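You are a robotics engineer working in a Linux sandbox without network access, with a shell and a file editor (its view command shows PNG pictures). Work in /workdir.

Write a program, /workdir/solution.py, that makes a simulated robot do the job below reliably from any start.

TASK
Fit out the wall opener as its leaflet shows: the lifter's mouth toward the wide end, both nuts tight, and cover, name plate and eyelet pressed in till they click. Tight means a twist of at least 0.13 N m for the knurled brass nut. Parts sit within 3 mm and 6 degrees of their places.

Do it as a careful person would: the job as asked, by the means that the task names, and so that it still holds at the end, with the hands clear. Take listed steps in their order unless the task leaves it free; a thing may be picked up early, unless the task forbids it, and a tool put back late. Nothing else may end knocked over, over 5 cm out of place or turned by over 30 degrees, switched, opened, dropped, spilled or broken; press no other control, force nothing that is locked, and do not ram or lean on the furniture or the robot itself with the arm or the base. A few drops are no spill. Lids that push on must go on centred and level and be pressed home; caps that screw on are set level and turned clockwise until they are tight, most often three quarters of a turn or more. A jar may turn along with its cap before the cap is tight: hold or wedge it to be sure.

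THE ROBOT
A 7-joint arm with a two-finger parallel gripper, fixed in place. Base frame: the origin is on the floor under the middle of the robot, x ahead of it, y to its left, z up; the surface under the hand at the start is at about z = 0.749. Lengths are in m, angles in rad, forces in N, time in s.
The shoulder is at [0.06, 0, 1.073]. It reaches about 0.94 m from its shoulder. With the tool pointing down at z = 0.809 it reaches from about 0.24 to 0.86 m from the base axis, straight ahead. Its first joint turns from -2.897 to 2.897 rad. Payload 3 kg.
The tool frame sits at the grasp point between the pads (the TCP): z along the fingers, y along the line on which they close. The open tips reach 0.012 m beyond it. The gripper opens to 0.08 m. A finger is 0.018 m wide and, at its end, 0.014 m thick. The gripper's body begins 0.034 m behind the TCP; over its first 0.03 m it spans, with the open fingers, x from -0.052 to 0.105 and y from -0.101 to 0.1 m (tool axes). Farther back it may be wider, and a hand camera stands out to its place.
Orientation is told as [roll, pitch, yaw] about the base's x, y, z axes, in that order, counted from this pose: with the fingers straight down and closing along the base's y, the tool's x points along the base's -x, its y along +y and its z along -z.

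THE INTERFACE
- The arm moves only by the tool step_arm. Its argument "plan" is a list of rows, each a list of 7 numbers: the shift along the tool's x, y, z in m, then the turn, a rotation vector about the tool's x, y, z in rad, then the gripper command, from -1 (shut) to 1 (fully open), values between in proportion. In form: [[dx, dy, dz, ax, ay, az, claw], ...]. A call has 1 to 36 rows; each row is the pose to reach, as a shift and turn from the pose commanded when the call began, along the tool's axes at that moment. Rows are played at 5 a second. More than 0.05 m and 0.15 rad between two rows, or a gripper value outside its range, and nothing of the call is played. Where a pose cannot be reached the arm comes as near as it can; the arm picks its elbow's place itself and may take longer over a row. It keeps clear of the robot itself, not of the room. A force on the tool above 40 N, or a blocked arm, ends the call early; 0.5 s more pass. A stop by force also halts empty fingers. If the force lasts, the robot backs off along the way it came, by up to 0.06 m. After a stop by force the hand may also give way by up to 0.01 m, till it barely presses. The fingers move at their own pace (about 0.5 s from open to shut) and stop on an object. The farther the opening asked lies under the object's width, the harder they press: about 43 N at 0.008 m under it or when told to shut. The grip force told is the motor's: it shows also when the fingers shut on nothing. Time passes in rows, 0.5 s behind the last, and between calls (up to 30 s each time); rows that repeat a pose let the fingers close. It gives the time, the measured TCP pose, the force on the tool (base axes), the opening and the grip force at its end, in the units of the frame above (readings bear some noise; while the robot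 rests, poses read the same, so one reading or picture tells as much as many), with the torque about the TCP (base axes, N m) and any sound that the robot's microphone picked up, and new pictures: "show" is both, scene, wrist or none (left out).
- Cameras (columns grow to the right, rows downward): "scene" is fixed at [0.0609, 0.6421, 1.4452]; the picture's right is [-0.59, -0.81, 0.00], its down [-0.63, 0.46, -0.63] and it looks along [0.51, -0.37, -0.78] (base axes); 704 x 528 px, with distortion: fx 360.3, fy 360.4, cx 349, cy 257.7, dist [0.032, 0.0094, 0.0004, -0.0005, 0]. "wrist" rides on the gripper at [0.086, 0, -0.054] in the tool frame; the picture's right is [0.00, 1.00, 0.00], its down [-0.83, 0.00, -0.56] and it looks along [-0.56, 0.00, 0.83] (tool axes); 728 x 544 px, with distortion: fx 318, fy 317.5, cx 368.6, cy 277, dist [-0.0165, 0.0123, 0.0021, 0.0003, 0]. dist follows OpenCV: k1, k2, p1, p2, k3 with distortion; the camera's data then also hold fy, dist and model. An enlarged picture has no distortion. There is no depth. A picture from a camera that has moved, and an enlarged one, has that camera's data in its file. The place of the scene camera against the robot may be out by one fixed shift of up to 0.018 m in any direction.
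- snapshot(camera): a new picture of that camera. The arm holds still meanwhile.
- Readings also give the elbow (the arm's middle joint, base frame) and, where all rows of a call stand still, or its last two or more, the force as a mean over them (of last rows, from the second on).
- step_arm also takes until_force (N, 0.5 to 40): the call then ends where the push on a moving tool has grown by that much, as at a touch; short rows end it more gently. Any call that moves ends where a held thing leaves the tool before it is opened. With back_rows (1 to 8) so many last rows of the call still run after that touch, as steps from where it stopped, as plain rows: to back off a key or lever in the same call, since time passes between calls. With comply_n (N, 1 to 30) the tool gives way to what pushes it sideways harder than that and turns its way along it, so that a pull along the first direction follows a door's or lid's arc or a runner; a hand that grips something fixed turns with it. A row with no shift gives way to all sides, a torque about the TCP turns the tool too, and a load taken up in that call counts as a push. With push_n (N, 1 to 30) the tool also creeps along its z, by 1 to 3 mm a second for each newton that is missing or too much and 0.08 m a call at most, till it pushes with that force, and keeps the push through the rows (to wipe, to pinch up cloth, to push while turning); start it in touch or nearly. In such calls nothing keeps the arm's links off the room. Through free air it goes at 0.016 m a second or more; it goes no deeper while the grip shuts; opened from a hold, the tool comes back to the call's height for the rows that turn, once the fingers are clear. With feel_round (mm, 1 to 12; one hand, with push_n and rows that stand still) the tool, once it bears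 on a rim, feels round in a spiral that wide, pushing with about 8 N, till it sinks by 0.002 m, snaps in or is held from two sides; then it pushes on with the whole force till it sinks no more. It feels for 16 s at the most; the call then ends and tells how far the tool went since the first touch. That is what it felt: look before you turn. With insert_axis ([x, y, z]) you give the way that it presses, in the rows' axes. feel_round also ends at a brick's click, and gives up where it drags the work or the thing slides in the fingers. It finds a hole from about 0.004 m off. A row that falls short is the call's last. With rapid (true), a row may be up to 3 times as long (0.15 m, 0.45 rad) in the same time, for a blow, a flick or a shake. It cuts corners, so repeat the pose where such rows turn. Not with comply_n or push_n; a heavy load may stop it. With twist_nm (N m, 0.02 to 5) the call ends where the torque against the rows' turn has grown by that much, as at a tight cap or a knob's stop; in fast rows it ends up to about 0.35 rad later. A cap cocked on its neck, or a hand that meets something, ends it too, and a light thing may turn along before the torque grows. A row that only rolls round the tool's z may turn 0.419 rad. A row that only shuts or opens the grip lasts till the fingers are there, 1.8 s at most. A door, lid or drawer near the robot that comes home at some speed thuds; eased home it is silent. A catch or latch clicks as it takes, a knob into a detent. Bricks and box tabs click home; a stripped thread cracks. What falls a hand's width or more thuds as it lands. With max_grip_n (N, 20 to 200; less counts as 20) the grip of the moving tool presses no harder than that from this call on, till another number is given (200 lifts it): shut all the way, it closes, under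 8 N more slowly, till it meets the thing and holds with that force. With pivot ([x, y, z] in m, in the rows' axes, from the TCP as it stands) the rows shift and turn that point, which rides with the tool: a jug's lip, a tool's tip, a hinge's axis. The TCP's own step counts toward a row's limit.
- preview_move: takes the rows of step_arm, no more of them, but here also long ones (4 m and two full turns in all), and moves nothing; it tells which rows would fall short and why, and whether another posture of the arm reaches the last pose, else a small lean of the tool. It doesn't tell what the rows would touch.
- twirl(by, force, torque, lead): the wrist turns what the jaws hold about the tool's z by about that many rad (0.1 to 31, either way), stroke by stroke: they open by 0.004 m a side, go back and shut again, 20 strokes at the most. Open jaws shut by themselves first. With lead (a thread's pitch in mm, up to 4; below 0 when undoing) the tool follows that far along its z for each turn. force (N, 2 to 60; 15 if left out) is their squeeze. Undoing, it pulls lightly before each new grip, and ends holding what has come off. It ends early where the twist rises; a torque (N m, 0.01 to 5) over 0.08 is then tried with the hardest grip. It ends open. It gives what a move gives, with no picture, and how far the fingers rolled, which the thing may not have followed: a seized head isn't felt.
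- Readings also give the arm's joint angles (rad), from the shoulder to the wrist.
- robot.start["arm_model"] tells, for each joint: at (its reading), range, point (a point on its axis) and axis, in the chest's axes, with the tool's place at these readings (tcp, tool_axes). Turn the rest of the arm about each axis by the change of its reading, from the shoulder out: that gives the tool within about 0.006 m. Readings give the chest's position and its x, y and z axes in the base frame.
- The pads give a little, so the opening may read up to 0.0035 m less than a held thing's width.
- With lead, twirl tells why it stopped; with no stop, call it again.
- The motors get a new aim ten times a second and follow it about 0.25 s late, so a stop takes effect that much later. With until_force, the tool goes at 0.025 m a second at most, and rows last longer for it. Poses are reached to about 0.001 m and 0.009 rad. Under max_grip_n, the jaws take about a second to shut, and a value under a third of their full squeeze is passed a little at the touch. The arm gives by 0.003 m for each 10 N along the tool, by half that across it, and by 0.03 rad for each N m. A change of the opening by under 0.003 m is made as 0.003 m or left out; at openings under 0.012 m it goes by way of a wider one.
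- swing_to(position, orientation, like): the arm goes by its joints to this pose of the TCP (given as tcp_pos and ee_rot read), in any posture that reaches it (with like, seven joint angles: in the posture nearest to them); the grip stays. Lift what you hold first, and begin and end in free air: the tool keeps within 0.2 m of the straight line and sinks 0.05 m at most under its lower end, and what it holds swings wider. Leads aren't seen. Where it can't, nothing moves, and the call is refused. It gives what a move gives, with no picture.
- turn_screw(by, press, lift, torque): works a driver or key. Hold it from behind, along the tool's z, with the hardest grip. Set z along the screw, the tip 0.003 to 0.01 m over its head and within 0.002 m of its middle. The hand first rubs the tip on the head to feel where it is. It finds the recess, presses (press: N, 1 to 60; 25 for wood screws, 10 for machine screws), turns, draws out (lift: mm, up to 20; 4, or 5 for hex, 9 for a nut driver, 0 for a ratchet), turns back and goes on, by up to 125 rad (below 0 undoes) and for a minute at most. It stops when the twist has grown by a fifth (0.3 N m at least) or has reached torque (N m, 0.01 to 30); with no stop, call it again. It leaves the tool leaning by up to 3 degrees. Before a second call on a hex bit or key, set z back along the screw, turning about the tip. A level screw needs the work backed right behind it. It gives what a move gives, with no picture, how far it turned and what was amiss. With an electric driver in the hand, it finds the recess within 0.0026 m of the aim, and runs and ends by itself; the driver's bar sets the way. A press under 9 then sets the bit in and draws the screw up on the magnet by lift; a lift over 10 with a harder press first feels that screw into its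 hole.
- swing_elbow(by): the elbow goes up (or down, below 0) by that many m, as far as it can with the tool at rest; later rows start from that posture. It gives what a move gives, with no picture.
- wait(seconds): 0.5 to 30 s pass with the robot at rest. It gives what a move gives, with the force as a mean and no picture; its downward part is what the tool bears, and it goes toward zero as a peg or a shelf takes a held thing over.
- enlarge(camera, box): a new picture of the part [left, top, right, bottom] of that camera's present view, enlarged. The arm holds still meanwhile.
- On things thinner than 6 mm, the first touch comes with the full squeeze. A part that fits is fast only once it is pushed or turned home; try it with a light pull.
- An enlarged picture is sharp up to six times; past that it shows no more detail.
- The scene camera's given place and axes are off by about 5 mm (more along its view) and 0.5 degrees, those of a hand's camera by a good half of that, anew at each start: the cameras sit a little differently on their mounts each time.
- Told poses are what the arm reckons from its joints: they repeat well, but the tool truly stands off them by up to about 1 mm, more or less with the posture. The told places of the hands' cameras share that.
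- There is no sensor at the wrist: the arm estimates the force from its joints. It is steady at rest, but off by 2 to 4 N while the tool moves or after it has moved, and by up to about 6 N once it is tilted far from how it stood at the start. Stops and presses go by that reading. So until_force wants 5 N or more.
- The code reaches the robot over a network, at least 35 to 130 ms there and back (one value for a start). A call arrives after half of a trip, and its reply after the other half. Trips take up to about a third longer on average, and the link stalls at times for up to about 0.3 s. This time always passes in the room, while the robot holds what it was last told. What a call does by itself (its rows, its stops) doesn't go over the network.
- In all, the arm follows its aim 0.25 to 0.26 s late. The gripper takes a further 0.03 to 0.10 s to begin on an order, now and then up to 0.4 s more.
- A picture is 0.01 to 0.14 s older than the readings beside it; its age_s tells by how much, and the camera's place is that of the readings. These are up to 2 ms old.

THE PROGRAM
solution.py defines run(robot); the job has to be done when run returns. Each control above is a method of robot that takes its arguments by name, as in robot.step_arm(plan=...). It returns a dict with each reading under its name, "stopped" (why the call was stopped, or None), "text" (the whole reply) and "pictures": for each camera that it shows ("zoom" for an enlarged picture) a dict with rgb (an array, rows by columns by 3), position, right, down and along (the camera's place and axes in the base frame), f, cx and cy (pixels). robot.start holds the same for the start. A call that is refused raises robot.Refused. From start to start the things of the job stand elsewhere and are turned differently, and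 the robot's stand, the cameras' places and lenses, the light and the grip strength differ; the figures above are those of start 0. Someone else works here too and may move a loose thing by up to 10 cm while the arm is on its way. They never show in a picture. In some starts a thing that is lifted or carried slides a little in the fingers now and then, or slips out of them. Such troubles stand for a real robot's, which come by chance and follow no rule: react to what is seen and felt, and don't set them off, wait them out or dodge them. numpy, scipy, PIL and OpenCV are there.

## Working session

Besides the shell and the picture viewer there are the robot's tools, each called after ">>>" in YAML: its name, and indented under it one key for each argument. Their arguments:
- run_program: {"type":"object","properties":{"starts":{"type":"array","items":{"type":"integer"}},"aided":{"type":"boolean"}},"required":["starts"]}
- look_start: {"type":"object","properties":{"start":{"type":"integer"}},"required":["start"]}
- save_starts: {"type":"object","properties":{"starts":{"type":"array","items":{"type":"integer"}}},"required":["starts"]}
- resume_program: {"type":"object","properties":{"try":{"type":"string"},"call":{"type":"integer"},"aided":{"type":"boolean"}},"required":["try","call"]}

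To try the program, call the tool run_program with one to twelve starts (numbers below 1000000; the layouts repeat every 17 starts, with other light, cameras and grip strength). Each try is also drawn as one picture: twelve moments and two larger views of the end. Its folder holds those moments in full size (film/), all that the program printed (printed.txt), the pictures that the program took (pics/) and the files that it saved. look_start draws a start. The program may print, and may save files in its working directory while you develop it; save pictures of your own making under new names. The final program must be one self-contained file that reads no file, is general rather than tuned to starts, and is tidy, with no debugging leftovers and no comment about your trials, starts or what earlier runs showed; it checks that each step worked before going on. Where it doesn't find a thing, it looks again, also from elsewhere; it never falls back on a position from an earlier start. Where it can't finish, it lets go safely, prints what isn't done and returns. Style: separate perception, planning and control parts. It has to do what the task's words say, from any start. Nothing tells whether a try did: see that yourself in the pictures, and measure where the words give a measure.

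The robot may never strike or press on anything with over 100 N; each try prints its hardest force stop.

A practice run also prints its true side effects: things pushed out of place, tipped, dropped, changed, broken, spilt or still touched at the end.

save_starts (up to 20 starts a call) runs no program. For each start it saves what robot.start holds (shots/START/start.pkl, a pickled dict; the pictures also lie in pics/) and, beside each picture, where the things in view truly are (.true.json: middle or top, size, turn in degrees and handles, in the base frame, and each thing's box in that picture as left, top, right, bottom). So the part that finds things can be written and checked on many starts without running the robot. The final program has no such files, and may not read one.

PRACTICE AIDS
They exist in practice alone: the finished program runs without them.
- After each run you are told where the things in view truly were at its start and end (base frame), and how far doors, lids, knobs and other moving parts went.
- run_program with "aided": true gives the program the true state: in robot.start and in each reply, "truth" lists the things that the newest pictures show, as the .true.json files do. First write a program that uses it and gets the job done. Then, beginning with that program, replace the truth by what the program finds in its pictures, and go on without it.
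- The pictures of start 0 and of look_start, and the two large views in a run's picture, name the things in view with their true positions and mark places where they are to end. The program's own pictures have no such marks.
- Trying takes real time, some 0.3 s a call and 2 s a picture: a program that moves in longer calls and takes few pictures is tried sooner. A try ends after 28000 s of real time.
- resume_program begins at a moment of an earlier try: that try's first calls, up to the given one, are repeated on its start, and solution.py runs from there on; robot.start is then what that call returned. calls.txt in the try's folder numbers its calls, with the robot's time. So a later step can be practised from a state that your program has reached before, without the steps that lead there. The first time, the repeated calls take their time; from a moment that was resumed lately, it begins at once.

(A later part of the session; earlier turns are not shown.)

```bash
cd /workdir && cat src/a_geometry.py src/b_models.py src/c_view.py
```

```text
import contextlib
import functools
import itertools
from dataclasses import dataclass, replace

import cv2
import numpy as np
from scipy.optimize import least_squares
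from scipy.spatial import ConvexHull, cKDTree
from scipy.spatial.transform import Rotation

MM = 1e-3
DEG = np.pi / 180
UP = np.array([0.0, 0.0, 1.0])


# ======================================================================================
# Geometry: poses are 4 x 4 matrices
# ======================================================================================

def pose_of(position=(0, 0, 0), yaw=0.0, pitch=0.0, roll=0.0):
    pose = np.eye(4)
    pose[:3, :3] = Rotation.from_euler("xyz", [roll, pitch, yaw]).as_matrix()
    pose[:3, 3] = position
    return pose


def twist_pose(twist):
    """The pose given by a shift and a rotation vector."""
    pose = np.eye(4)
    pose[:3, :3] = Rotation.from_rotvec(twist[3:6]).as_matrix()
    pose[:3, 3] = twist[:3]
    return pose


def twist_of(pose):
    return np.r_[pose[:3, 3], Rotation.from_matrix(pose[:3, :3]).as_rotvec()]


def inverse(pose):
    result = np.eye(4)
    result[:3, :3] = pose[:3, :3].T
    result[:3, 3] = -pose[:3, :3].T @ pose[:3, 3]
    return result


def apply(pose, points):
    return np.asarray(points) @ pose[:3, :3].T + pose[:3, 3]


def shifted(pose, shift):
    result = pose.copy()
    result[:3, 3] += shift
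    return result


def raised(pose, height):
    return shifted(pose, (0, 0, height))


def turned_about(axis, angle, pose):
    """The pose turned about the z of another pose."""
    return axis @ pose_of(yaw=angle) @ inverse(axis) @ pose


def yaw_of(pose):
    return np.arctan2(-pose[0, 1], pose[1, 1])


def tilt_of(pose):
    return np.arccos(np.clip(pose[2, 2], -1, 1))


def wrap(angle):
    return (angle + np.pi) % (2 * np.pi) - np.pi


def unit(vectors):
    return vectors / (np.linalg.norm(vectors, axis=-1, keepdims=True) + 1e-12)


def distance(a, b):
    return np.linalg.norm(a[:3, 3] - b[:3, 3])


def flat_distance(a, b):
    return np.linalg.norm(a[:2, 3] - b[:2, 3])


def meeting_point(eyes, points):
    """The point that lies nearest to most of the rays from the eyes through the points."""
    rays = unit(points - eyes)
    return least_squares(lambda point: np.cross(point - eyes, rays).ravel(), points.mean(0),
                         loss="cauchy", f_scale=2 * MM).x


def circle(radius, x=0.0, sides=36):
    angles = np.arange(sides) * 2 * np.pi / sides
    return np.c_[x + radius * np.cos(angles), radius * np.sin(angles)]


def at_height(outline, z):
    return np.c_[outline, np.full(len(outline), z)]


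def mirrored(half):
    """The anticlockwise outline whose half at y > 0 is given, from +x to -x."""
    half = np.array(half, float)
    return np.vstack([half, half[::-1] * [1, -1]])


def along_segment(a, b, spacing):
    count = max(1, round(np.linalg.norm(b - a) / spacing))
    return a + ((np.arange(count) + 0.5) / count)[:, None] * (b - a)


class Solid:
    """A convex body, from its corners in mm: face planes and points along its edges."""

    def __init__(self, *corners, crease=30 * DEG, spacing=1.5 * MM):
        hull = ConvexHull(np.vstack(corners) * MM)
        self.corners = hull.points[hull.vertices]
        self.planes = np.unique(hull.equations.round(7), axis=0)
        rows = []
        for face, (simplex, neighbours) in enumerate(zip(hull.simplices, hull.neighbors)):
            for k, other in enumerate(neighbours):
                n1, n2 = hull.equations[face, :3], hull.equations[other, :3]
                if other > face and n1 @ n2 < 0.9999:
                    a, b = hull.points[np.delete(simplex, k)]
                    rows += [np.r_[p, unit(b - a), n1, n2] for p in along_segment(a, b, spacing)]
        self.points, self.tangents, self.normals1, self.normals2 = np.hsplit(np.array(rows), 4)
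        self.sharp = (self.normals1 * self.normals2).sum(1) < np.cos(crease)

    def edges(self, eye):
        """Rows of point, tangent and polarity for the silhouette and the creases facing the eye."""
        front1 = ((eye - self.points) * self.normals1).sum(1) > 0
        front2 = ((eye - self.points) * self.normals2).sum(1) > 0
        seen = (front1 != front2) | (front1 & self.sharp)
        return np.c_[self.points[seen], self.tangents[seen], np.zeros(seen.sum())]

    def hides(self, points, eye, margin):
        """Which of the points lie behind or in this body, grown by the margin."""
        outside = points @ self.planes[:, :3].T + self.planes[:, 3] - margin
        rate = (eye - points) @ self.planes[:, :3].T
        crossing = -outside / np.where(np.abs(rate) < 1e-12, 1e-12, rate)
        enter = np.where(rate < 0, crossing, 0).max(1)
        leave = np.where(rate >= 0, crossing, 1).min(1)
        return np.maximum(enter, 0) < leave


def line(corners, polarity, spacing=1.5):
    """Edge rows of a line through corners in mm; polarity 1 means darker on its left."""
    corners = np.array(corners, float)
    return np.array([np.r_[point * MM, unit(b - a), polarity] for a, b in zip(corners, corners[1:])
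                     for point in along_segment(a, b, spacing)])


def rim(outline, z, polarity, spacing=1.5):
    """Edge rows of a level, anticlockwise outline; polarity 1 means darker inside, seen from above."""
    return line(at_height(np.vstack([outline, outline[:1]]), z), polarity, spacing)


class Shape:
    """What a thing looks like: convex bodies and the rims on their faces."""

    def __init__(self, solids, rims=()):
        self.solids = solids
        self.rims = np.vstack([np.empty((0, 7)), *rims])

    def edges(self, eye):
        rows = np.vstack([self.rims] + [solid.edges(eye) for solid in self.solids])
        return rows[~self.hides(rows[:, :3], eye, -0.1 * MM)]

    def hides(self, points, eye, margin):
        hidden = np.zeros(len(points), bool)
        for solid in self.solids:
            hidden |= solid.hides(points, eye, margin)
        return hidden


def turned(*profile, x=0.0, **options):
    """A round body from (radius, height) pairs in mm."""
    return Solid(*[at_height(circle(radius, x), z) for radius, z in profile], **options)


def block(xs, ys, zs):
    return Solid(np.array(list(itertools.product(xs, ys, zs)), float))


# ======================================================================================
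# Models of the kit and the hand (mm). A part's origin is the middle of its underside.
# The plaque's origin lies in its top face, with x toward the wide end.
# ======================================================================================

def inset(outline, width):
    edges = unit(np.roll(outline, -1, 0) - outline)
    after = np.c_[-edges[:, 1], edges[:, 0]]
    before = np.roll(after, 1, 0)
    return outline + width * (after + before) / (1 + (after * before).sum(1))[:, None]


def chamfered(outline, height, chamfer, **options):
    ends = inset(outline, chamfer)
    return Solid(at_height(ends, 0), at_height(outline, chamfer), at_height(outline, height - chamfer),
                 at_height(ends, height), **options)


def across_y(profile, half_width):
    """Corners of an (x, z) profile drawn out to both sides along y."""
    profile = np.array(profile, float)
    return np.vstack([np.insert(profile, 1, y, axis=1) for y in (-half_width, half_width)])


SILHOUETTE_ONLY = np.pi

PLAQUE_OUTLINE = mirrored([
    (140.3, 0.5), (140, 13), (139, 27), (137.4, 36), (134.8, 46), (131.6, 53.2), (126.8, 58.9),
    (120.4, 63.7), (114, 66.6), (105, 69.3), (98, 70.7), (84, 72.2), (75, 72.3), (65, 71.6),
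    (53.6, 70), (36.8, 66.4), (21.4, 61.8), (8.8, 57.4), (-17.8, 46.6), (-36.4, 38), (-42, 34.6),
    (-47.8, 29.2), (-55.4, 27.4), (-70, 26), (-84, 24.5), (-93, 23.8), (-101.2, 24.1),
    (-108.6, 28.2), (-115.2, 32.8), (-120.8, 35), (-129.4, 34.8), (-136, 29.4), (-138.8, 23.1),
    (-140, 14), (-140.3, 0.5)]) - [0.3, 0]
PLAQUE_HEIGHT = 28.8 * MM
JIG_OUTLINE, JIG_HEIGHT = mirrored([(161, 91), (-161, 91)]), 18 * MM
POCKET_X, SLOT_X, HOLE_X, STUD_XS, STUD_TOP = 52, 108, -117.1, (0, -72), 14
SLOT_OUTLINE = mirrored([(13.4, 30.4), (-3.8, 30.4), (-13.4, 20.8)]) + [SLOT_X, 0]
PLAQUE = Shape([turned((3, 0), (3, STUD_TOP), x=x, crease=SILHOUETTE_ONLY) for x in STUD_XS],
               [rim(PLAQUE_OUTLINE, -0.5, -1, 4), rim(SLOT_OUTLINE, -0.7, 1),
                rim(circle(20.45, POCKET_X, 72), -0.7, 1), rim(circle(7.35, HOLE_X), -0.5, 1)])

SLAB = Shape([block((-140, 140), (-72, 72), (-20, -0.8))])

PLATE_OUTLINE = mirrored([(13, 30), (-3.7, 30), (-13, 20.7)])
LIFTER_CORNERS = np.vstack([circle(12.4, 36.1, 24), circle(12.4, -36.1, 24),
                            mirrored([(13.9, 21.2), (-13.9, 21.2)])])
LIFTER_OUTLINE = LIFTER_CORNERS[ConvexHull(LIFTER_CORNERS).vertices]
HOOD = [(13, 3), (13, 24), (2, 24), (-7, 19.4), (-13.2, 9.6), (-13.2, 3)]


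@dataclass(eq=False)
class Kind:
    """A kind of part. Its colour is the mean and spread of `tints` against the bench;
    `shows_top` tells whether its shape lets top and underside be told apart."""
    name: str
    shape: Shape
    colour: tuple
    is_round: bool = True
    shows_top: bool = False

    def __post_init__(self):
        self.corners = np.vstack([solid.corners for solid in self.shape.solids])
        self.radius = np.linalg.norm(self.corners[:, :2], axis=1).max()
        self.height = self.corners[:, 2].max()
        self.middle = np.array([0, 0, self.height / 2])
        self.waist = (self.shape.solids[-1].corners[:, 2].min() + self.height) / 2
        outline = ConvexHull(self.corners[:, :2])
        self.area, self.inner_radius = outline.volume, -outline.equations[:, 2].max()


BRASS = ((0, 0.33, -0.6), (0.9, 0.18, 0.28))
MAGNET = Kind("magnet", Shape([turned((11.5, 0), (12.5, 1.1), (12.5, 8.6), (11.4, 9.8))]),
              ((0.25, 0.15, 0.13), (0.7, 0.08, 0.12)))
COVER = Kind("cover", Shape([turned((19, 0), (19.95, 1), (19.95, 13.6), (19.45, 14.7), (18.8, 15.3),
                                    crease=SILHOUETTE_ONLY)]),
             ((-0.55, 0.37, 0.02), (0.35, 0.1, 0.08)))
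PLATE = Kind("name plate", Shape([chamfered(PLATE_OUTLINE, 14, 0.7)]),
             ((-0.4, -0.17, -0.05), (0.3, 0.1, 0.09)), is_round=False)
EYELET = Kind("eyelet", Shape([turned((7, 0), (7, 8)), turned((12, 8), (12, 16))],
                              [rim(circle(4.4, 0, 24), 16, 1), rim(circle(4.4, 0, 24), 0, -1)]),
              BRASS, shows_top=True)
LIFTER = Kind("lifter",
              Shape([chamfered(LIFTER_OUTLINE, 5, 0.5, crease=SILHOUETTE_ONLY),
                     Solid(across_y(HOOD, 20), crease=SILHOUETTE_ONLY)],
                    [rim(circle(3.6, x, 16), 5, 0) for x in (-36, 36)]),
              ((-0.85, 0.19, 0.11), (0.4, 0.08, 0.09)), is_round=False, shows_top=True)
NUT = Kind("nut", Shape([turned((9.35, 0), (10.35, 3.2), (10.35, 15.4), (8.1, 16.7), (3, 17))],
                       [rim(circle(3.3, 0, 24), 0, -1)]), BRASS, shows_top=True)
KINDS = (MAGNET, COVER, PLATE, EYELET, LIFTER, NUT)
NUT_PITCH = 1 * MM


@dataclass(frozen=True)
class Seat:
    """A part's place on the plaque: the height of its underside as it enters, and at home."""
    name: str
    kind: Kind
    x: float
    mouth: float
    home: float

    @property
    def clicks(self):
        return self.kind in (COVER, PLATE, EYELET)

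    def pose(self, plaque, height):
        return plaque @ pose_of((self.x, 0, height))


LEAFLET = [Seat(name, kind, x * MM, mouth * MM, home * MM) for name, kind, x, mouth, home in (
    ("magnet", MAGNET, POCKET_X, -2, -15),
    ("cover", COVER, POCKET_X, 0, -5),
    ("name plate", PLATE, SLOT_X, 0, -5),
    ("eyelet", EYELET, HOLE_X, 0, -8),
    ("lifter", LIFTER, np.mean(STUD_XS), STUD_TOP, 0),
    ("first nut", NUT, STUD_XS[0], STUD_TOP, 5.7),
    ("second nut", NUT, STUD_XS[1], STUD_TOP, 5.7))]

FULL_OPENING = 80 * MM


def finger_shape(gap):
    """The fingers at an opening, in the hand's frame."""
    solids = []
    for side in (-1, 1):
        inner = side * gap / MM / 2
        solids.append(block((-10, 10), (inner - side, inner + side * 15), (-12.5, 9)))
        solids.append(Solid(np.array([(x, inner + side * y, z) for x in (-12, 12)
                                      for y, z in ((7, 6), (15, 6), (7, 45), (30, 34), (30, 45))], float)))
    return Shape(solids)


# The edges of the fully open fingers that the hand camera sees, in the hand's frame.
FINGER_MARKS = Shape([], [
    line(np.array(corners) * [1, side, 1], -side * polarity, 0.7) for side in (-1, 1)
    for corners, polarity in (([(-9, 41, -9.2), (-9, 48.3, -9.2)], 1),
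                              ([(-9, 49.15, -8), (-9, 49.15, 4.5)], 1),
                              ([(-9, 54, -8), (-9, 54, 4.5)], 0),
                              ([(-7, 48.5, 5.5), (7, 48.5, 5.5)], 1),
                              ([(9, 47.5, 5.5), (9, 41, 5.5)], 1))])

# ======================================================================================
# Perception: pictures and model fitting
# ======================================================================================

def told_pose(picture):
    """The camera's pose as the robot tells it, with z along its view."""
    pose = np.eye(4)
    axes = np.c_[picture["right"], picture["down"], picture["along"]]
    pose[:3, :3], pose[:3, 3] = Rotation.from_matrix(axes).as_matrix(), picture["position"]
    return pose


class View:
    """A picture with its camera's pose, and the (shape, pose) pairs known to stand in the way."""

    def __init__(self, picture, pose, blockers=()):
        self.rgb = np.ascontiguousarray(picture["rgb"])
        self.focal = np.array([picture["f"], picture.get("fy", picture["f"])])
        self.centre = np.array([picture["cx"], picture["cy"]])
        self.distortion = picture.get("dist")
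        self.pose = pose
        self.blockers = list(blockers)
        self.smooth = cv2.GaussianBlur(self.rgb.astype(np.float32), (0, 0), 0.8)
        self.field = functools.lru_cache(2)(functools.partial(edge_field, self.rgb))

    def pixels(self, local):
        """Pixels of points given in the camera's frame."""
        xy = local[..., :2] / np.maximum(local[..., 2:], 1e-3)
        if self.distortion is not None:
            k1, k2, p1, p2, k3 = self.distortion
            x, y = np.clip(xy[..., 0], -2.5, 2.5), np.clip(xy[..., 1], -2.5, 2.5)
            r = x * x + y * y
            gain = 1 + r * (k1 + r * (k2 + r * k3))
            xy = np.stack([x * gain + 2 * p1 * x * y + p2 * (r + 2 * x * x),
                           y * gain + 2 * p2 * x * y + p1 * (r + 2 * y * y)], -1)
        return self.centre + self.focal * xy

    def project(self, points):
        return self.pixels(apply(inverse(self.pose), points))

    def inside(self, pixels, border=2):
        size = np.array(self.rgb.shape[1::-1])
        return ((pixels >= border) & (pixels < size - 1 - border)).all(-1)

    def blocked(self, points):
        eye = self.pose[:3, 3]
        hidden = np.zeros(len(points), bool)
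        for shape, pose in self.blockers:
            back = inverse(pose)
            hidden |= shape.hides(apply(back, points), apply(back, eye), 0.6 * MM)
        return hidden

    def edges(self, shape, local):
        """The visible edge rows of a shape whose pose in the camera's frame is `local`,
        with their pixels, their normals in the picture and the size of a pixel there."""
        rows = shape.edges(inverse(local)[:3, 3])
        points = apply(local, rows[:, :3])
        pixels = self.pixels(points)
        ahead = self.pixels(apply(local, rows[:, :3] + 0.1 * MM * rows[:, 3:6])) - pixels
        keep = self.inside(pixels) & ~self.blocked(apply(self.pose, points))
        keep &= np.linalg.norm(ahead, axis=1) > 0.025 * MM * self.focal[0] / points[:, 2]
        normals = unit(np.c_[-ahead[:, 1], ahead[:, 0]])
        return rows[keep], pixels[keep], normals[keep], points[keep, 2] / self.focal[0]


def sample(image, pixels):
    grid = np.asarray(pixels, np.float32)
    return cv2.remap(image, grid[..., 0], grid[..., 1], cv2.INTER_LINEAR,
                     borderMode=cv2.BORDER_REPLICATE)


def edge_field(image, sigma, knee=0.035):
    """Per pixel, the doubled direction of the colour edge there, with a length from 0 to 1."""
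    levels = cv2.GaussianBlur(np.log(image.astype(np.float32) + 20), (0, 0), sigma)
    gx = cv2.Sobel(levels, cv2.CV_32F, 1, 0, scale=sigma / 8)
    gy = cv2.Sobel(levels, cv2.CV_32F, 0, 1, scale=sigma / 8)
    xx, yy, xy = (gx * gx).mean(2), (gy * gy).mean(2), (gx * gy).mean(2)
    return np.dstack([xx - yy, 2 * xy]) / (xx + yy + knee ** 2)[..., None]


def doubled(normals):
    return np.c_[normals[:, 0] ** 2 - normals[:, 1] ** 2, 2 * normals[:, 0] * normals[:, 1]]


def find_edges(view, pixels, normals, polarity, reach):
    """The offset in pixels of the best edge along each normal, and whether there is one."""
    offsets = np.arange(-reach - 1, reach + 2)
    lines = pixels[:, None] + normals[:, None] * offsets[:, None]
    across = np.c_[normals[:, 1], -normals[:, 0]][:, None]
    profile = np.mean([sample(view.smooth, lines + k * across) for k in range(-2, 3)], 0)
    slope = (profile[:, 2:] - profile[:, :-2]) / 2
    strength = np.linalg.norm(slope, axis=2) * (polarity[:, None] * slope.sum(2) >= 0)
    peak = (strength[:, 1:-1] >= strength[:, :-2]) & (strength[:, 1:-1] > strength[:, 2:])
    merit = strength[:, 1:-1] * peak * np.exp(-(offsets[2:-2] / reach) ** 2)
    best = merit.argmax(1) + 1
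    before, top, after = (strength[np.arange(len(best)), best + k] for k in (-1, 0, 1))
    fraction = np.clip(0.5 * (before - after) / np.minimum(before - 2 * top + after, -1e-6), -1, 1)
    return best - reach + fraction, (merit.max(1) > 0) & (top > 1.5 + 0.01 * profile.mean((1, 2)))


def fit_edges(views, shape, local_pose, spread, reaches):
    """Fit parameters so that the shape's edges lie on those of the pictures.

    local_pose(parameters, view) is the shape's pose in that camera's frame; the parameters
    are expected within `spread` of zero. Returns them and the share of edges that agree."""
    spread = np.asarray(spread, float)
    free = np.diag(spread)[spread > 0]
    scaled, support = np.zeros(len(free)), 0.0
    for reach in reaches:
        matches, expected = [], 0
        for view in views:
            rows, pixels, normals, size = view.edges(shape, local_pose(scaled @ free, view))
            if len(rows):
                span = max(2, round(reach / np.median(size)))
                offset, found = find_edges(view, pixels, normals, rows[:, 6], span)
                target = (pixels * normals).sum(1) + offset
                matches.append((view, rows[found, :3], normals[found], target[found], size[found]))
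                expected += len(rows)
        if sum(len(match[1]) for match in matches) < 8:
            return scaled @ free, 0.0

        def misses(values):
            return np.concatenate([
                ((view.pixels(apply(local_pose(values @ free, view), points)) * normals).sum(1)
                 - target) * size for view, points, normals, target, size in matches])

        noise = np.hypot(0.08 * MM, 0.25 * np.concatenate([match[4] for match in matches]))
        miss = misses(scaled)
        slopes = np.array([(misses(scaled + 0.01 * step) - miss) / 0.01
                           for step in np.eye(len(free))]).T
        change = np.zeros(len(free))
        for width in np.array([1, 0.6, 0.4, 0.3, 0.25, 0.25]) * reach:
            weight = 0.25 / noise ** 2 / (1 + ((miss + slopes @ change) / width) ** 2) ** 2
            weighted = slopes.T * weight
            change = -np.linalg.solve(weighted @ slopes + np.eye(len(free)),
                                      weighted @ miss + scaled)
        scaled = scaled + change
        support = (np.abs(miss + slopes @ change) < 2.5 * noise).sum() / expected
    return scaled @ free, support


FINE_REACHES = np.array([1.2, 0.8, 0.5, 0.4, 0.35]) * MM


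def fit_pose(views, shape, pose, spread, reaches=FINE_REACHES):
    """Refine a pose; `spread` tells how freely it may shift and turn along its own axes."""
    twist, support = fit_edges(views, shape, lambda t, v: inverse(v.pose) @ pose @ twist_pose(t),
                               spread, reaches)
    return pose @ twist_pose(twist), support


def search_pose(view, shape, poses, shifts, grain):
    """Of all the poses, each moved by all the shifts, the one whose edges match best."""
    back = inverse(view.pose)
    depth = apply(back, poses[0][:3, 3])[2]
    field = view.field(round(max(0.8, 0.5 * grain * view.focal[0] / depth), 1))
    moves = np.float32(shifts @ back[:3, :3].T)
    best = (-1.0, poses[0])
    for pose in poses:
        rows, pixels, normals, _ = view.edges(shape, back @ pose)
        if len(rows) < 8:
            continue
        some = slice(None, None, max(1, len(rows) // 120))
        points = np.float32(apply(back @ pose, rows[some, :3]))
        depths = points[:, 2] + moves[:, 2:]
        maps = [np.float32(pixels[some, k] - view.focal[k] * points[:, k] / points[:, 2])
                + np.float32(view.focal[k]) * (points[:, k] + moves[:, k, None]) / depths for k in (0, 1)]
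        found = cv2.remap(field, *maps, cv2.INTER_LINEAR, borderMode=cv2.BORDER_CONSTANT)
        scores = found.reshape(len(moves), -1) @ np.float32(doubled(normals[some]).ravel()) / len(points)
        if scores.max() > best[0]:
            best = (scores.max(), shifted(pose, shifts[scores.argmax()]))
    return best[1], best[0]


def shift_grid(axes, spans, grain):
    """All shifts along the given axes, up to their spans, in steps of the grain."""
    steps = [np.arange(-round(span / grain), round(span / grain) + 1) * grain for span in spans]
    return np.array(list(itertools.product(*steps))) @ np.array(axes, float)
```

```bash
cd /workdir && cat src/d_scan.py src/e_stereo.py src/f_parts.py src/g_eyes.py
```

```text
def top_view(view, plane, extent, grain):
    """The picture laid out on a plane: rows run along the plane's y, columns along its x."""
    xs, ys = np.arange(extent[0], extent[1], grain), np.arange(extent[2], extent[3], grain)
    points = apply(plane, np.dstack([*np.meshgrid(xs, ys), np.zeros((len(ys), len(xs)))]))
    pixels = view.project(points)
    return sample(view.rgb, pixels), view.inside(pixels), points


def scan(view, outline, plane, extent, grain, yaws):
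    """How well a level outline, given as edge rows, matches at best on a plane, and at which pose."""
    image, seen, points = top_view(view, plane, extent, grain)
    field = edge_field(image, 1.0) * cv2.erode(seen.astype(np.uint8), np.ones((5, 5)))[..., None]
    half = int(np.linalg.norm(outline[:, :2], axis=1).max() / grain) + 2
    matches = []
    for yaw in yaws:
        turn = pose_of(yaw=yaw)[:2, :2]
        cells = np.round(outline[:, :2] @ turn.T / grain).astype(int) + half
        kernel = np.zeros((2 * half + 1, 2 * half + 1, 2), np.float32)
        np.add.at(kernel, (cells[:, 1], cells[:, 0]), -doubled(outline[:, 3:5] @ turn.T) / len(outline))
        score = sum(cv2.filter2D(field[..., k], -1, kernel[..., k], borderType=cv2.BORDER_CONSTANT)
                    for k in (0, 1))
        matches.append((score.max(), pose_of(points.reshape(-1, 3)[score.argmax()], yaw_of(plane) + yaw)))
    return max(matches, key=lambda match: match[0])


def standing_points(views, table, grain=1.2 * MM, span=0.4):
    """Points of things that stand on the table, from overhead pictures taken side by side."""
    eye = views[0].pose[:3, 3]
    plane = pose_of((*eye[:2], table))
    layers = []
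    for view in views:
        image, seen, points = top_view(view, plane, (-span, span, -span, span), grain)
        blocked = view.blocked(points[::8, ::8].reshape(-1, 3)).reshape(seen[::8, ::8].shape)
        blocked = cv2.dilate(blocked.astype(np.uint8), np.ones((3, 3)))
        seen &= cv2.resize(blocked, seen.shape[::-1], interpolation=cv2.INTER_NEAREST) == 0
        levels = np.log(image.astype(np.float32) + 20)
        detail = cv2.GaussianBlur(levels, (0, 0), 0.8) - cv2.GaussianBlur(levels, (0, 0), 4)
        layers.append(np.dstack([detail, seen.astype(np.float32)]))
    contrast = np.abs(layers[0][..., :3]).sum(2)
    marked = (contrast > 0.1) & (layers[0][..., 3] > 0)
    baselines = [(view.pose[:2, 3] - eye[:2]) / grain for view in views[1:]]
    step = 1 / np.linalg.norm(baselines[0])
    parallaxes = np.arange(-0.8, 1.5, step)
    costs = np.empty((marked.sum(), len(parallaxes)), np.float32).T
    for row, parallax in zip(costs, parallaxes):
        cost = 0
        for layer, baseline in zip(layers[1:], baselines):
            other = cv2.warpAffine(layer, np.c_[np.eye(2), baseline * parallax], marked.shape[::-1])
            difference = cv2.transform(cv2.absdiff(other, layers[0]), np.array([[1.0, 1, 1, 0]]))
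            cost = cost + np.where(other[..., 3] > 0.99, difference, 1)
        row[:] = cv2.blur(cost, (7, 7))[marked]
    best, columns = np.clip(costs.argmin(0), 1, len(costs) - 2), np.arange(costs.shape[1])
    before, least, after = (costs[best + k, columns] for k in (-1, 0, 1))
    for k in range(-3, 4):
        costs[np.clip(best + k, 0, len(costs) - 1), columns] = np.inf
    sure = (least < 0.6 * costs.min(0)) & (least < 1.2 * cv2.blur(contrast, (7, 7))[marked])
    sure &= least <= np.minimum(before, after)
    fraction = 0.5 * (before - after) / np.maximum(np.maximum(before, after) - least, 1e-6)
    parallax, ground = (parallaxes[best] + step * fraction)[sure], points[marked][sure]
    found = ground + (eye - ground) * (parallax / (1 + parallax))[:, None]
    return found[found[:, 2] > table + 12 * MM]


def without_ghosts(points, views, bench):
    """The points, less those that are stray and those through which a view sees the bare bench."""
    for view in views:
        bare = (np.abs(tints(view.smooth, bench)) < [0.09, 0.5, 0.09]).all(2).astype(np.uint8)
        pixels = view.project(points)
        columns, rows = np.clip(pixels.round().astype(int), 0, np.array(bare.shape[::-1]) - 1).T
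        points = points[~(view.inside(pixels) & (cv2.erode(bare, np.ones((5, 5)))[rows, columns] > 0))]
    return points[cKDTree(points).query_ball_point(points, 8 * MM, return_length=True) >= 25]


# ======================================================================================
# Perception: finding the parts
# ======================================================================================

LIKELY = 0.36


@dataclass(eq=False)
class Sighting:
    """A part as it was seen, and how well its edges and its colour matched, each from 0 to 1."""
    kind: Kind
    pose: np.ndarray
    edges: float = 1.0
    colour: float = 1.0
    tumbled: bool = False

    @property
    def middle(self):
        return apply(self.pose, self.kind.middle)

    @property
    def score(self):
        return self.edges * self.colour

    @property
    def close_score(self):
        """The score from close by, where edges are sharp and bright metal mirrors what is near."""
        return self.edges * (1 + self.colour) / 2


def tints(rgb, bench):
    """Lightness, redness and blueness against the bench's colour, all as log ratios."""
    ratio = np.log(rgb.astype(np.float32) + 8) - np.log(bench + 8).astype(np.float32)
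    return ratio - ratio[..., 1:2] * np.float32([1, 0, 1])


def likeness(kind, rgb, bench):
    """How much each colour is that of a kind of part, from 0 to 1."""
    mean, spread = np.float32(kind.colour)[:, [1, 0, 2]]
    return 1 / (1 + (((tints(rgb, bench) - mean) / spread) ** 2).sum(-1) ** 2 / 9)


def bench_colour(view, plaque):
    """The colour of the bench top, from a band around the jig."""
    band = np.vstack([rim(JIG_OUTLINE + np.sign(JIG_OUTLINE) * width, -PLAQUE_HEIGHT / MM, 0, 5)[:, :3]
                      for width in (12, 20, 28)])
    points = apply(plaque, band)
    pixels = view.project(points)
    seen = view.inside(pixels) & ~view.blocked(points)
    return np.median(sample(view.smooth, pixels[seen][None])[0], 0) if seen.sum() > 40 else None


def ground_height(plaque, point):
    """The height of what a part at this point stands on: the plaque, its jig or the bench."""
    x, y, _ = apply(inverse(plaque), point) / MM
    for outline, height in ((PLAQUE_OUTLINE, PLAQUE_HEIGHT), (JIG_OUTLINE, JIG_HEIGHT)):
        if cv2.pointPolygonTest(np.float32(outline), (x, y), False) > 0:
            return plaque[2, 3] - PLAQUE_HEIGHT + height
    return plaque[2, 3] - PLAQUE_HEIGHT


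def colour_spots(kind, image, bench, grain, count):
    """Cells of a top view at the middle of patches with the colour and the size of a part."""
    inner = kind.radius / grain + 0.5
    outer = inner + 6 * MM / grain
    steps = np.arange(-int(outer), int(outer) + 1)
    radii = np.hypot(*np.meshgrid(steps, steps))
    disc, ring = radii <= inner, (radii > inner + 2) & (radii <= outer)
    kernel = (disc - ring * disc.sum() / ring.sum()) * grain ** 2 / kind.area
    response = cv2.filter2D(likeness(kind, image, bench), -1, np.float32(kernel))
    spots = []
    while len(spots) < count and response.max() > 0.2:
        row, column = np.unravel_index(response.argmax(), response.shape)
        spots.append((row, column))
        cv2.circle(response, (int(column), int(row)), int(inner), 0.0, -1)
    return spots


def colour_match(view, kind, pose, bench):
    """How well what is in sight of a part's outline is filled with its colour, from 0 to 1."""
    corners = apply(pose, kind.corners)
    corners = corners[~view.blocked(corners)]
    if len(corners) < 3:
        return 0.0
    outline = cv2.convexHull(np.int32(view.project(corners).round()))
    mask = cv2.fillConvexPoly(np.zeros(view.rgb.shape[:2], np.uint8), outline, 1) > 0
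    return min(1.0, likeness(kind, view.smooth[mask], bench).mean() / 0.55) if mask.any() else 0.0


def match_part(view, kind, place, span, grain, bench):
    """The best pose of a part that stands within the span of a place."""
    yaws = [0.0] if kind.is_round else np.linspace(0, 2 * np.pi, 72, endpoint=False)
    poses = [pose_of(place, yaw) for yaw in yaws]
    pose, agreement = search_pose(view, kind.shape, poses, shift_grid(np.eye(3)[:2], [span] * 2, grain), grain)
    spread = [3 * MM, 3 * MM, 0, 0, 0, 0 if kind.is_round else 0.1]
    fits = [fit_pose([view], kind.shape, pose @ pose_of(yaw=yaw), spread, np.r_[2 * grain, grain, FINE_REACHES])
            for yaw in ([0.0] if kind.is_round else [0.0, np.pi])]
    pose, support = max(fits, key=lambda fit: fit[1])
    return Sighting(kind, pose, np.sqrt(max(agreement, 0) * support), colour_match(view, kind, pose, bench))


def overlap(a, b):
    return flat_distance(a.pose, b.pose) < 0.75 * (a.kind.inner_radius + b.kind.inner_radius)


def in_full_view(view, sighting):
    corners = apply(sighting.pose, sighting.kind.corners)
    return view.inside(view.project(corners), 30).all() and not view.blocked(corners).any()


def colour_places(view, plaque, kind, bench, grain=1.5 * MM):
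    """Points on the ground around the plaque where something of a part's colour and size stands."""
    plane = raised(plaque, 10 * MM - PLAQUE_HEIGHT)
    image, seen, points = top_view(view, plane, (-0.38, 0.3, -0.4, 0.16), grain)
    image[~seen] = bench
    eye, places = view.pose[:3, 3], []
    for cell in colour_spots(kind, image, bench, grain, 5):
        spot = points[cell]
        if not view.blocked(spot[None])[0]:
            ground = ground_height(plaque, spot)
            place = spot + (eye - spot) * (ground + 0.6 * kind.height - spot[2]) / (eye[2] - spot[2])
            places.append(np.r_[place[:2], ground_height(plaque, place)])
    return places


def find_parts(view, plaque, kinds, bench):
    """Sightings of these kinds of parts standing around the plaque, the best first."""
    sightings = [match_part(view, kind, place, 0.4 * kind.radius, 1.5 * MM, bench)
                 for kind in kinds for place in colour_places(view, plaque, kind, bench)]
    kept = []
    for sighting in sorted(sightings, key=lambda sighting: -sighting.score):
        if sighting.score > LIKELY and not any(overlap(sighting, other) for other in kept):
            kept.append(sighting)
    return kept


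@functools.cache
def attitudes(kind):
    """The ways in which a part may come to lie, as poses that have its middle at the origin."""
    if kind.is_round:
        turns = [pose_of(yaw=yaw, pitch=tilt) for tilt in np.linspace(0, np.pi, 15)
                 for yaw in np.linspace(0, 2 * np.pi, 1 + int(28 * np.sin(tilt)), endpoint=False)]
    else:
        hull = ConvexHull(kind.corners)
        sides = np.diff(kind.corners[hull.simplices], axis=1)
        faces = hull.equations[np.linalg.norm(np.cross(sides[:, 0], sides[:, 1]), axis=1) > 1.5e-4, :3]
        tilted = [pose_of(yaw=yaw * DEG, pitch=tilt * DEG)[:3, 2]
                  for tilt in (14, 28, 42) for yaw in range(0, 360, 45)]
        turns = [pose_of(yaw=yaw * DEG, pitch=-np.arcsin(x), roll=np.arctan2(y, z))
                 for x, y, z in [*np.unique(-faces.round(1), axis=0), *tilted] for yaw in range(0, 360, 8)]
    return [turn @ pose_of(-kind.middle) for turn in turns if kind.shows_top or turn[2, 2] > -0.1]


def find_tumbled(views, kind, middle, bench):
    """The best pose of a part that lies in any way near a point, by views from several sides."""
    grain, span = max(1.2 * MM, kind.radius / 20), 10 * MM + 0.2 * kind.radius
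    trials = [(shifted(attitude, middle), [], []) for attitude in attitudes(kind)]
    for view in views:
        shifts = shift_grid(view.pose[:3, :2].T, [span] * 2, grain)
        for pose, agreements, middles in trials:
            found, agreement = search_pose(view, kind.shape, [pose], shifts, grain)
            agreements.append(max(agreement, 0))
            middles.append(apply(found, kind.middle))
        trials = sorted(trials, key=lambda trial: -sum(trial[1]))[:max(12, len(trials) // 3)]

    def fit(pose, agreements, middles):
        """Refine a trial; each view may be off by a little, as the camera's aim is not exact."""
        pose = shifted(pose, meeting_point(np.array([view.pose[:3, 3] for view in views]), np.array(middles)) - middle)

        def local(values, view):
            aside = values[6:].reshape(-1, 2)[views.index(view)]
            return shifted(inverse(view.pose) @ pose @ twist_pose(values), (*aside, 0))

        spread = [3 * MM] * 3 + [0.15, 0.15, 0 if kind.is_round else 0.15] + [2 * MM] * (2 * len(views))
        values, support = fit_edges(views, kind.shape, local, spread, np.r_[3 * MM, 2 * MM, 1.5 * MM, FINE_REACHES])
        count = sum(len(view.edges(kind.shape, local(values, view))[0]) for view in views)
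        return (support - 0.4) * count, pose @ twist_pose(values), np.sqrt(np.mean(agreements) * support)

    fits = [fit(*trial) for trial in trials[:12]]
    for merit, pose, edges in fits: log('   trial', kind.name, round(merit), round(edges, 2), apply(pose, kind.middle).round(4), pose[:3, 2].round(2), round(yaw_of(pose) / DEG))  #DEV
    _, pose, edges = max(fits, key=lambda result: result[0])
    return Sighting(kind, pose, edges, np.mean([colour_match(view, kind, pose, bench) for view in views]), True)


def find_seated(view, seat, plaque, bench):
    """The best pose of a part that is somewhere between the mouth of its seat and home."""
    kind, grain = seat.kind, 0.7 * MM
    view.blockers.append((SLAB, raised(plaque, min(0, seat.home + kind.height - 1.3 * MM))))
    poses = [seat.pose(plaque, height) for height in np.arange(seat.home, seat.mouth + 2 * MM, grain)]
    pose, agreement = search_pose(view, kind.shape, poses, np.zeros((1, 3)), grain)
    spread = [0.4 * MM, 0.4 * MM, 2 * MM, 0.03, 0.03, 0 if kind.is_round else 0.01]
    pose, support = fit_pose([view], kind.shape, pose, spread, np.r_[2 * MM, 1.6 * MM, FINE_REACHES])
    log('seated', (twist_of(inverse(seat.pose(plaque, seat.home)) @ pose) * 1e3).round(1), round(agreement, 2), round(support, 2), round(colour_match(view, kind, pose, bench), 2))  #DEV
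    return Sighting(kind, pose, np.sqrt(max(agreement, 0) * support), colour_match(view, kind, pose, bench))


def find_held(view, kind, hand, expected):
    """The pose of a part between the fingers, where it may have slid from the expected pose."""
    level = pose_of(hand[:3, 3], yaw_of(hand))

    def fit(pose, spread, reaches):
        def moved(twist):
            return level @ twist_pose(twist) @ inverse(level) @ pose

        twist, support = fit_edges([view], kind.shape, lambda t, v: inverse(v.pose) @ moved(t), spread, reaches)
        return moved(twist), support

    spin = 0 if kind.is_round else 0.01
    firm = fit(expected, [2 * MM, 1 * MM, 0.2 * MM, 0, 0, spin], np.r_[3 * MM, 2 * MM, FINE_REACHES])
    tilted = [level @ pose_of(pitch=pitch) @ inverse(level) @ expected for pitch in np.arange(-24, 25, 6) * DEG]
    guess, _ = search_pose(view, kind.shape, tilted, shift_grid(level[:3, [0, 2]].T, [9 * MM] * 2, 0.7 * MM), 0.7 * MM)
    slid = fit(guess, [2 * MM, 1 * MM, 2 * MM, 0, 0.1, spin], np.r_[1.5 * MM, FINE_REACHES])
    for name, (pose, support) in (('firm', firm), ('slid', slid)):  #DEV
        log('held', name, (twist_of(inverse(level) @ pose @ inverse(expected) @ level) * 1e3).round(1), round(support, 2))  #DEV
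    keep('held', kind=kind.name, expected=expected, firm=firm, slid=slid)  #DEV
    return slid if slid[1] > firm[1] + 0.08 else firm


AIM_ERROR = 0.3 * DEG


class Eyes:
    """Takes pictures with the hand camera, whose place on the hand it checks against the fingers."""

    def __init__(self, robot, arm):
        self.robot, self.arm = robot, arm
        self.lens = robot.start["pictures"]["wrist"]
        self.told_mount = self.mount = inverse(arm.pose) @ told_pose(self.lens)
        self.mount_support = 0.0

    def view(self, picture, blockers):
        hand = self.arm.pose
        return View(picture, hand @ self.mount, [(finger_shape(self.arm.gap), hand), *blockers])

    def scene(self):
        picture = self.robot.snapshot(camera="scene")["pictures"]["scene"]
        return View(picture, told_pose(picture))

    def snapshot(self, blockers=()):
        return self.view(self.robot.snapshot(camera="wrist")["pictures"]["wrist"], blockers)

    def enlarged(self, points):
        """An enlarged picture that takes in these points."""
        whole = View(self.lens, self.arm.pose @ self.mount)
        size = np.array(whole.rgb.shape[1::-1])
        pixels = np.clip(whole.project(points), 0, size)
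        half = size / 2 * np.clip((np.ptp(pixels, axis=0) / size).max(), 1 / 6, 1)
        middle = np.clip((pixels.min(0) + pixels.max(0)) / 2, half, size - half)
        box = np.r_[middle - half, middle + half].round().astype(int).tolist()
        return self.robot.enlarge(camera="wrist", box=box)["pictures"]["zoom"]

    def zoom(self, centre, radius, blockers=()):
        around = radius * np.vstack([np.eye(3), -np.eye(3)]) @ (self.arm.pose @ self.mount)[:3, :3].T
        return self.view(self.enlarged(centre + around[[0, 1, 3, 4]]), blockers)

    def calibrate(self):
        """Find the camera's place on the hand from the open fingers; tells whether they were clear to see."""
        marks = FINGER_MARKS.rims[:, :3]
        picture = self.enlarged(apply(self.arm.pose, np.vstack([marks * 1.25, marks * 0.8])))
        view = View(picture, self.told_mount)
        shifts = shift_grid(np.eye(3), [7 * MM] * 3, 0.7 * MM)
        fingers, _ = search_pose(view, FINGER_MARKS, [np.eye(4)], shifts, 0.7 * MM)
        fingers, support = fit_pose([view], FINGER_MARKS, fingers, [2 * MM] * 3 + [AIM_ERROR] * 3)
        log('mount', (fingers[:3, 3] * 1e3).round(1), round(support, 2))  #DEV
        if support > max(self.mount_support, 0.4):
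            self.mount, self.mount_support = inverse(fingers) @ self.told_mount, support
        return self.mount_support > 0.85
```

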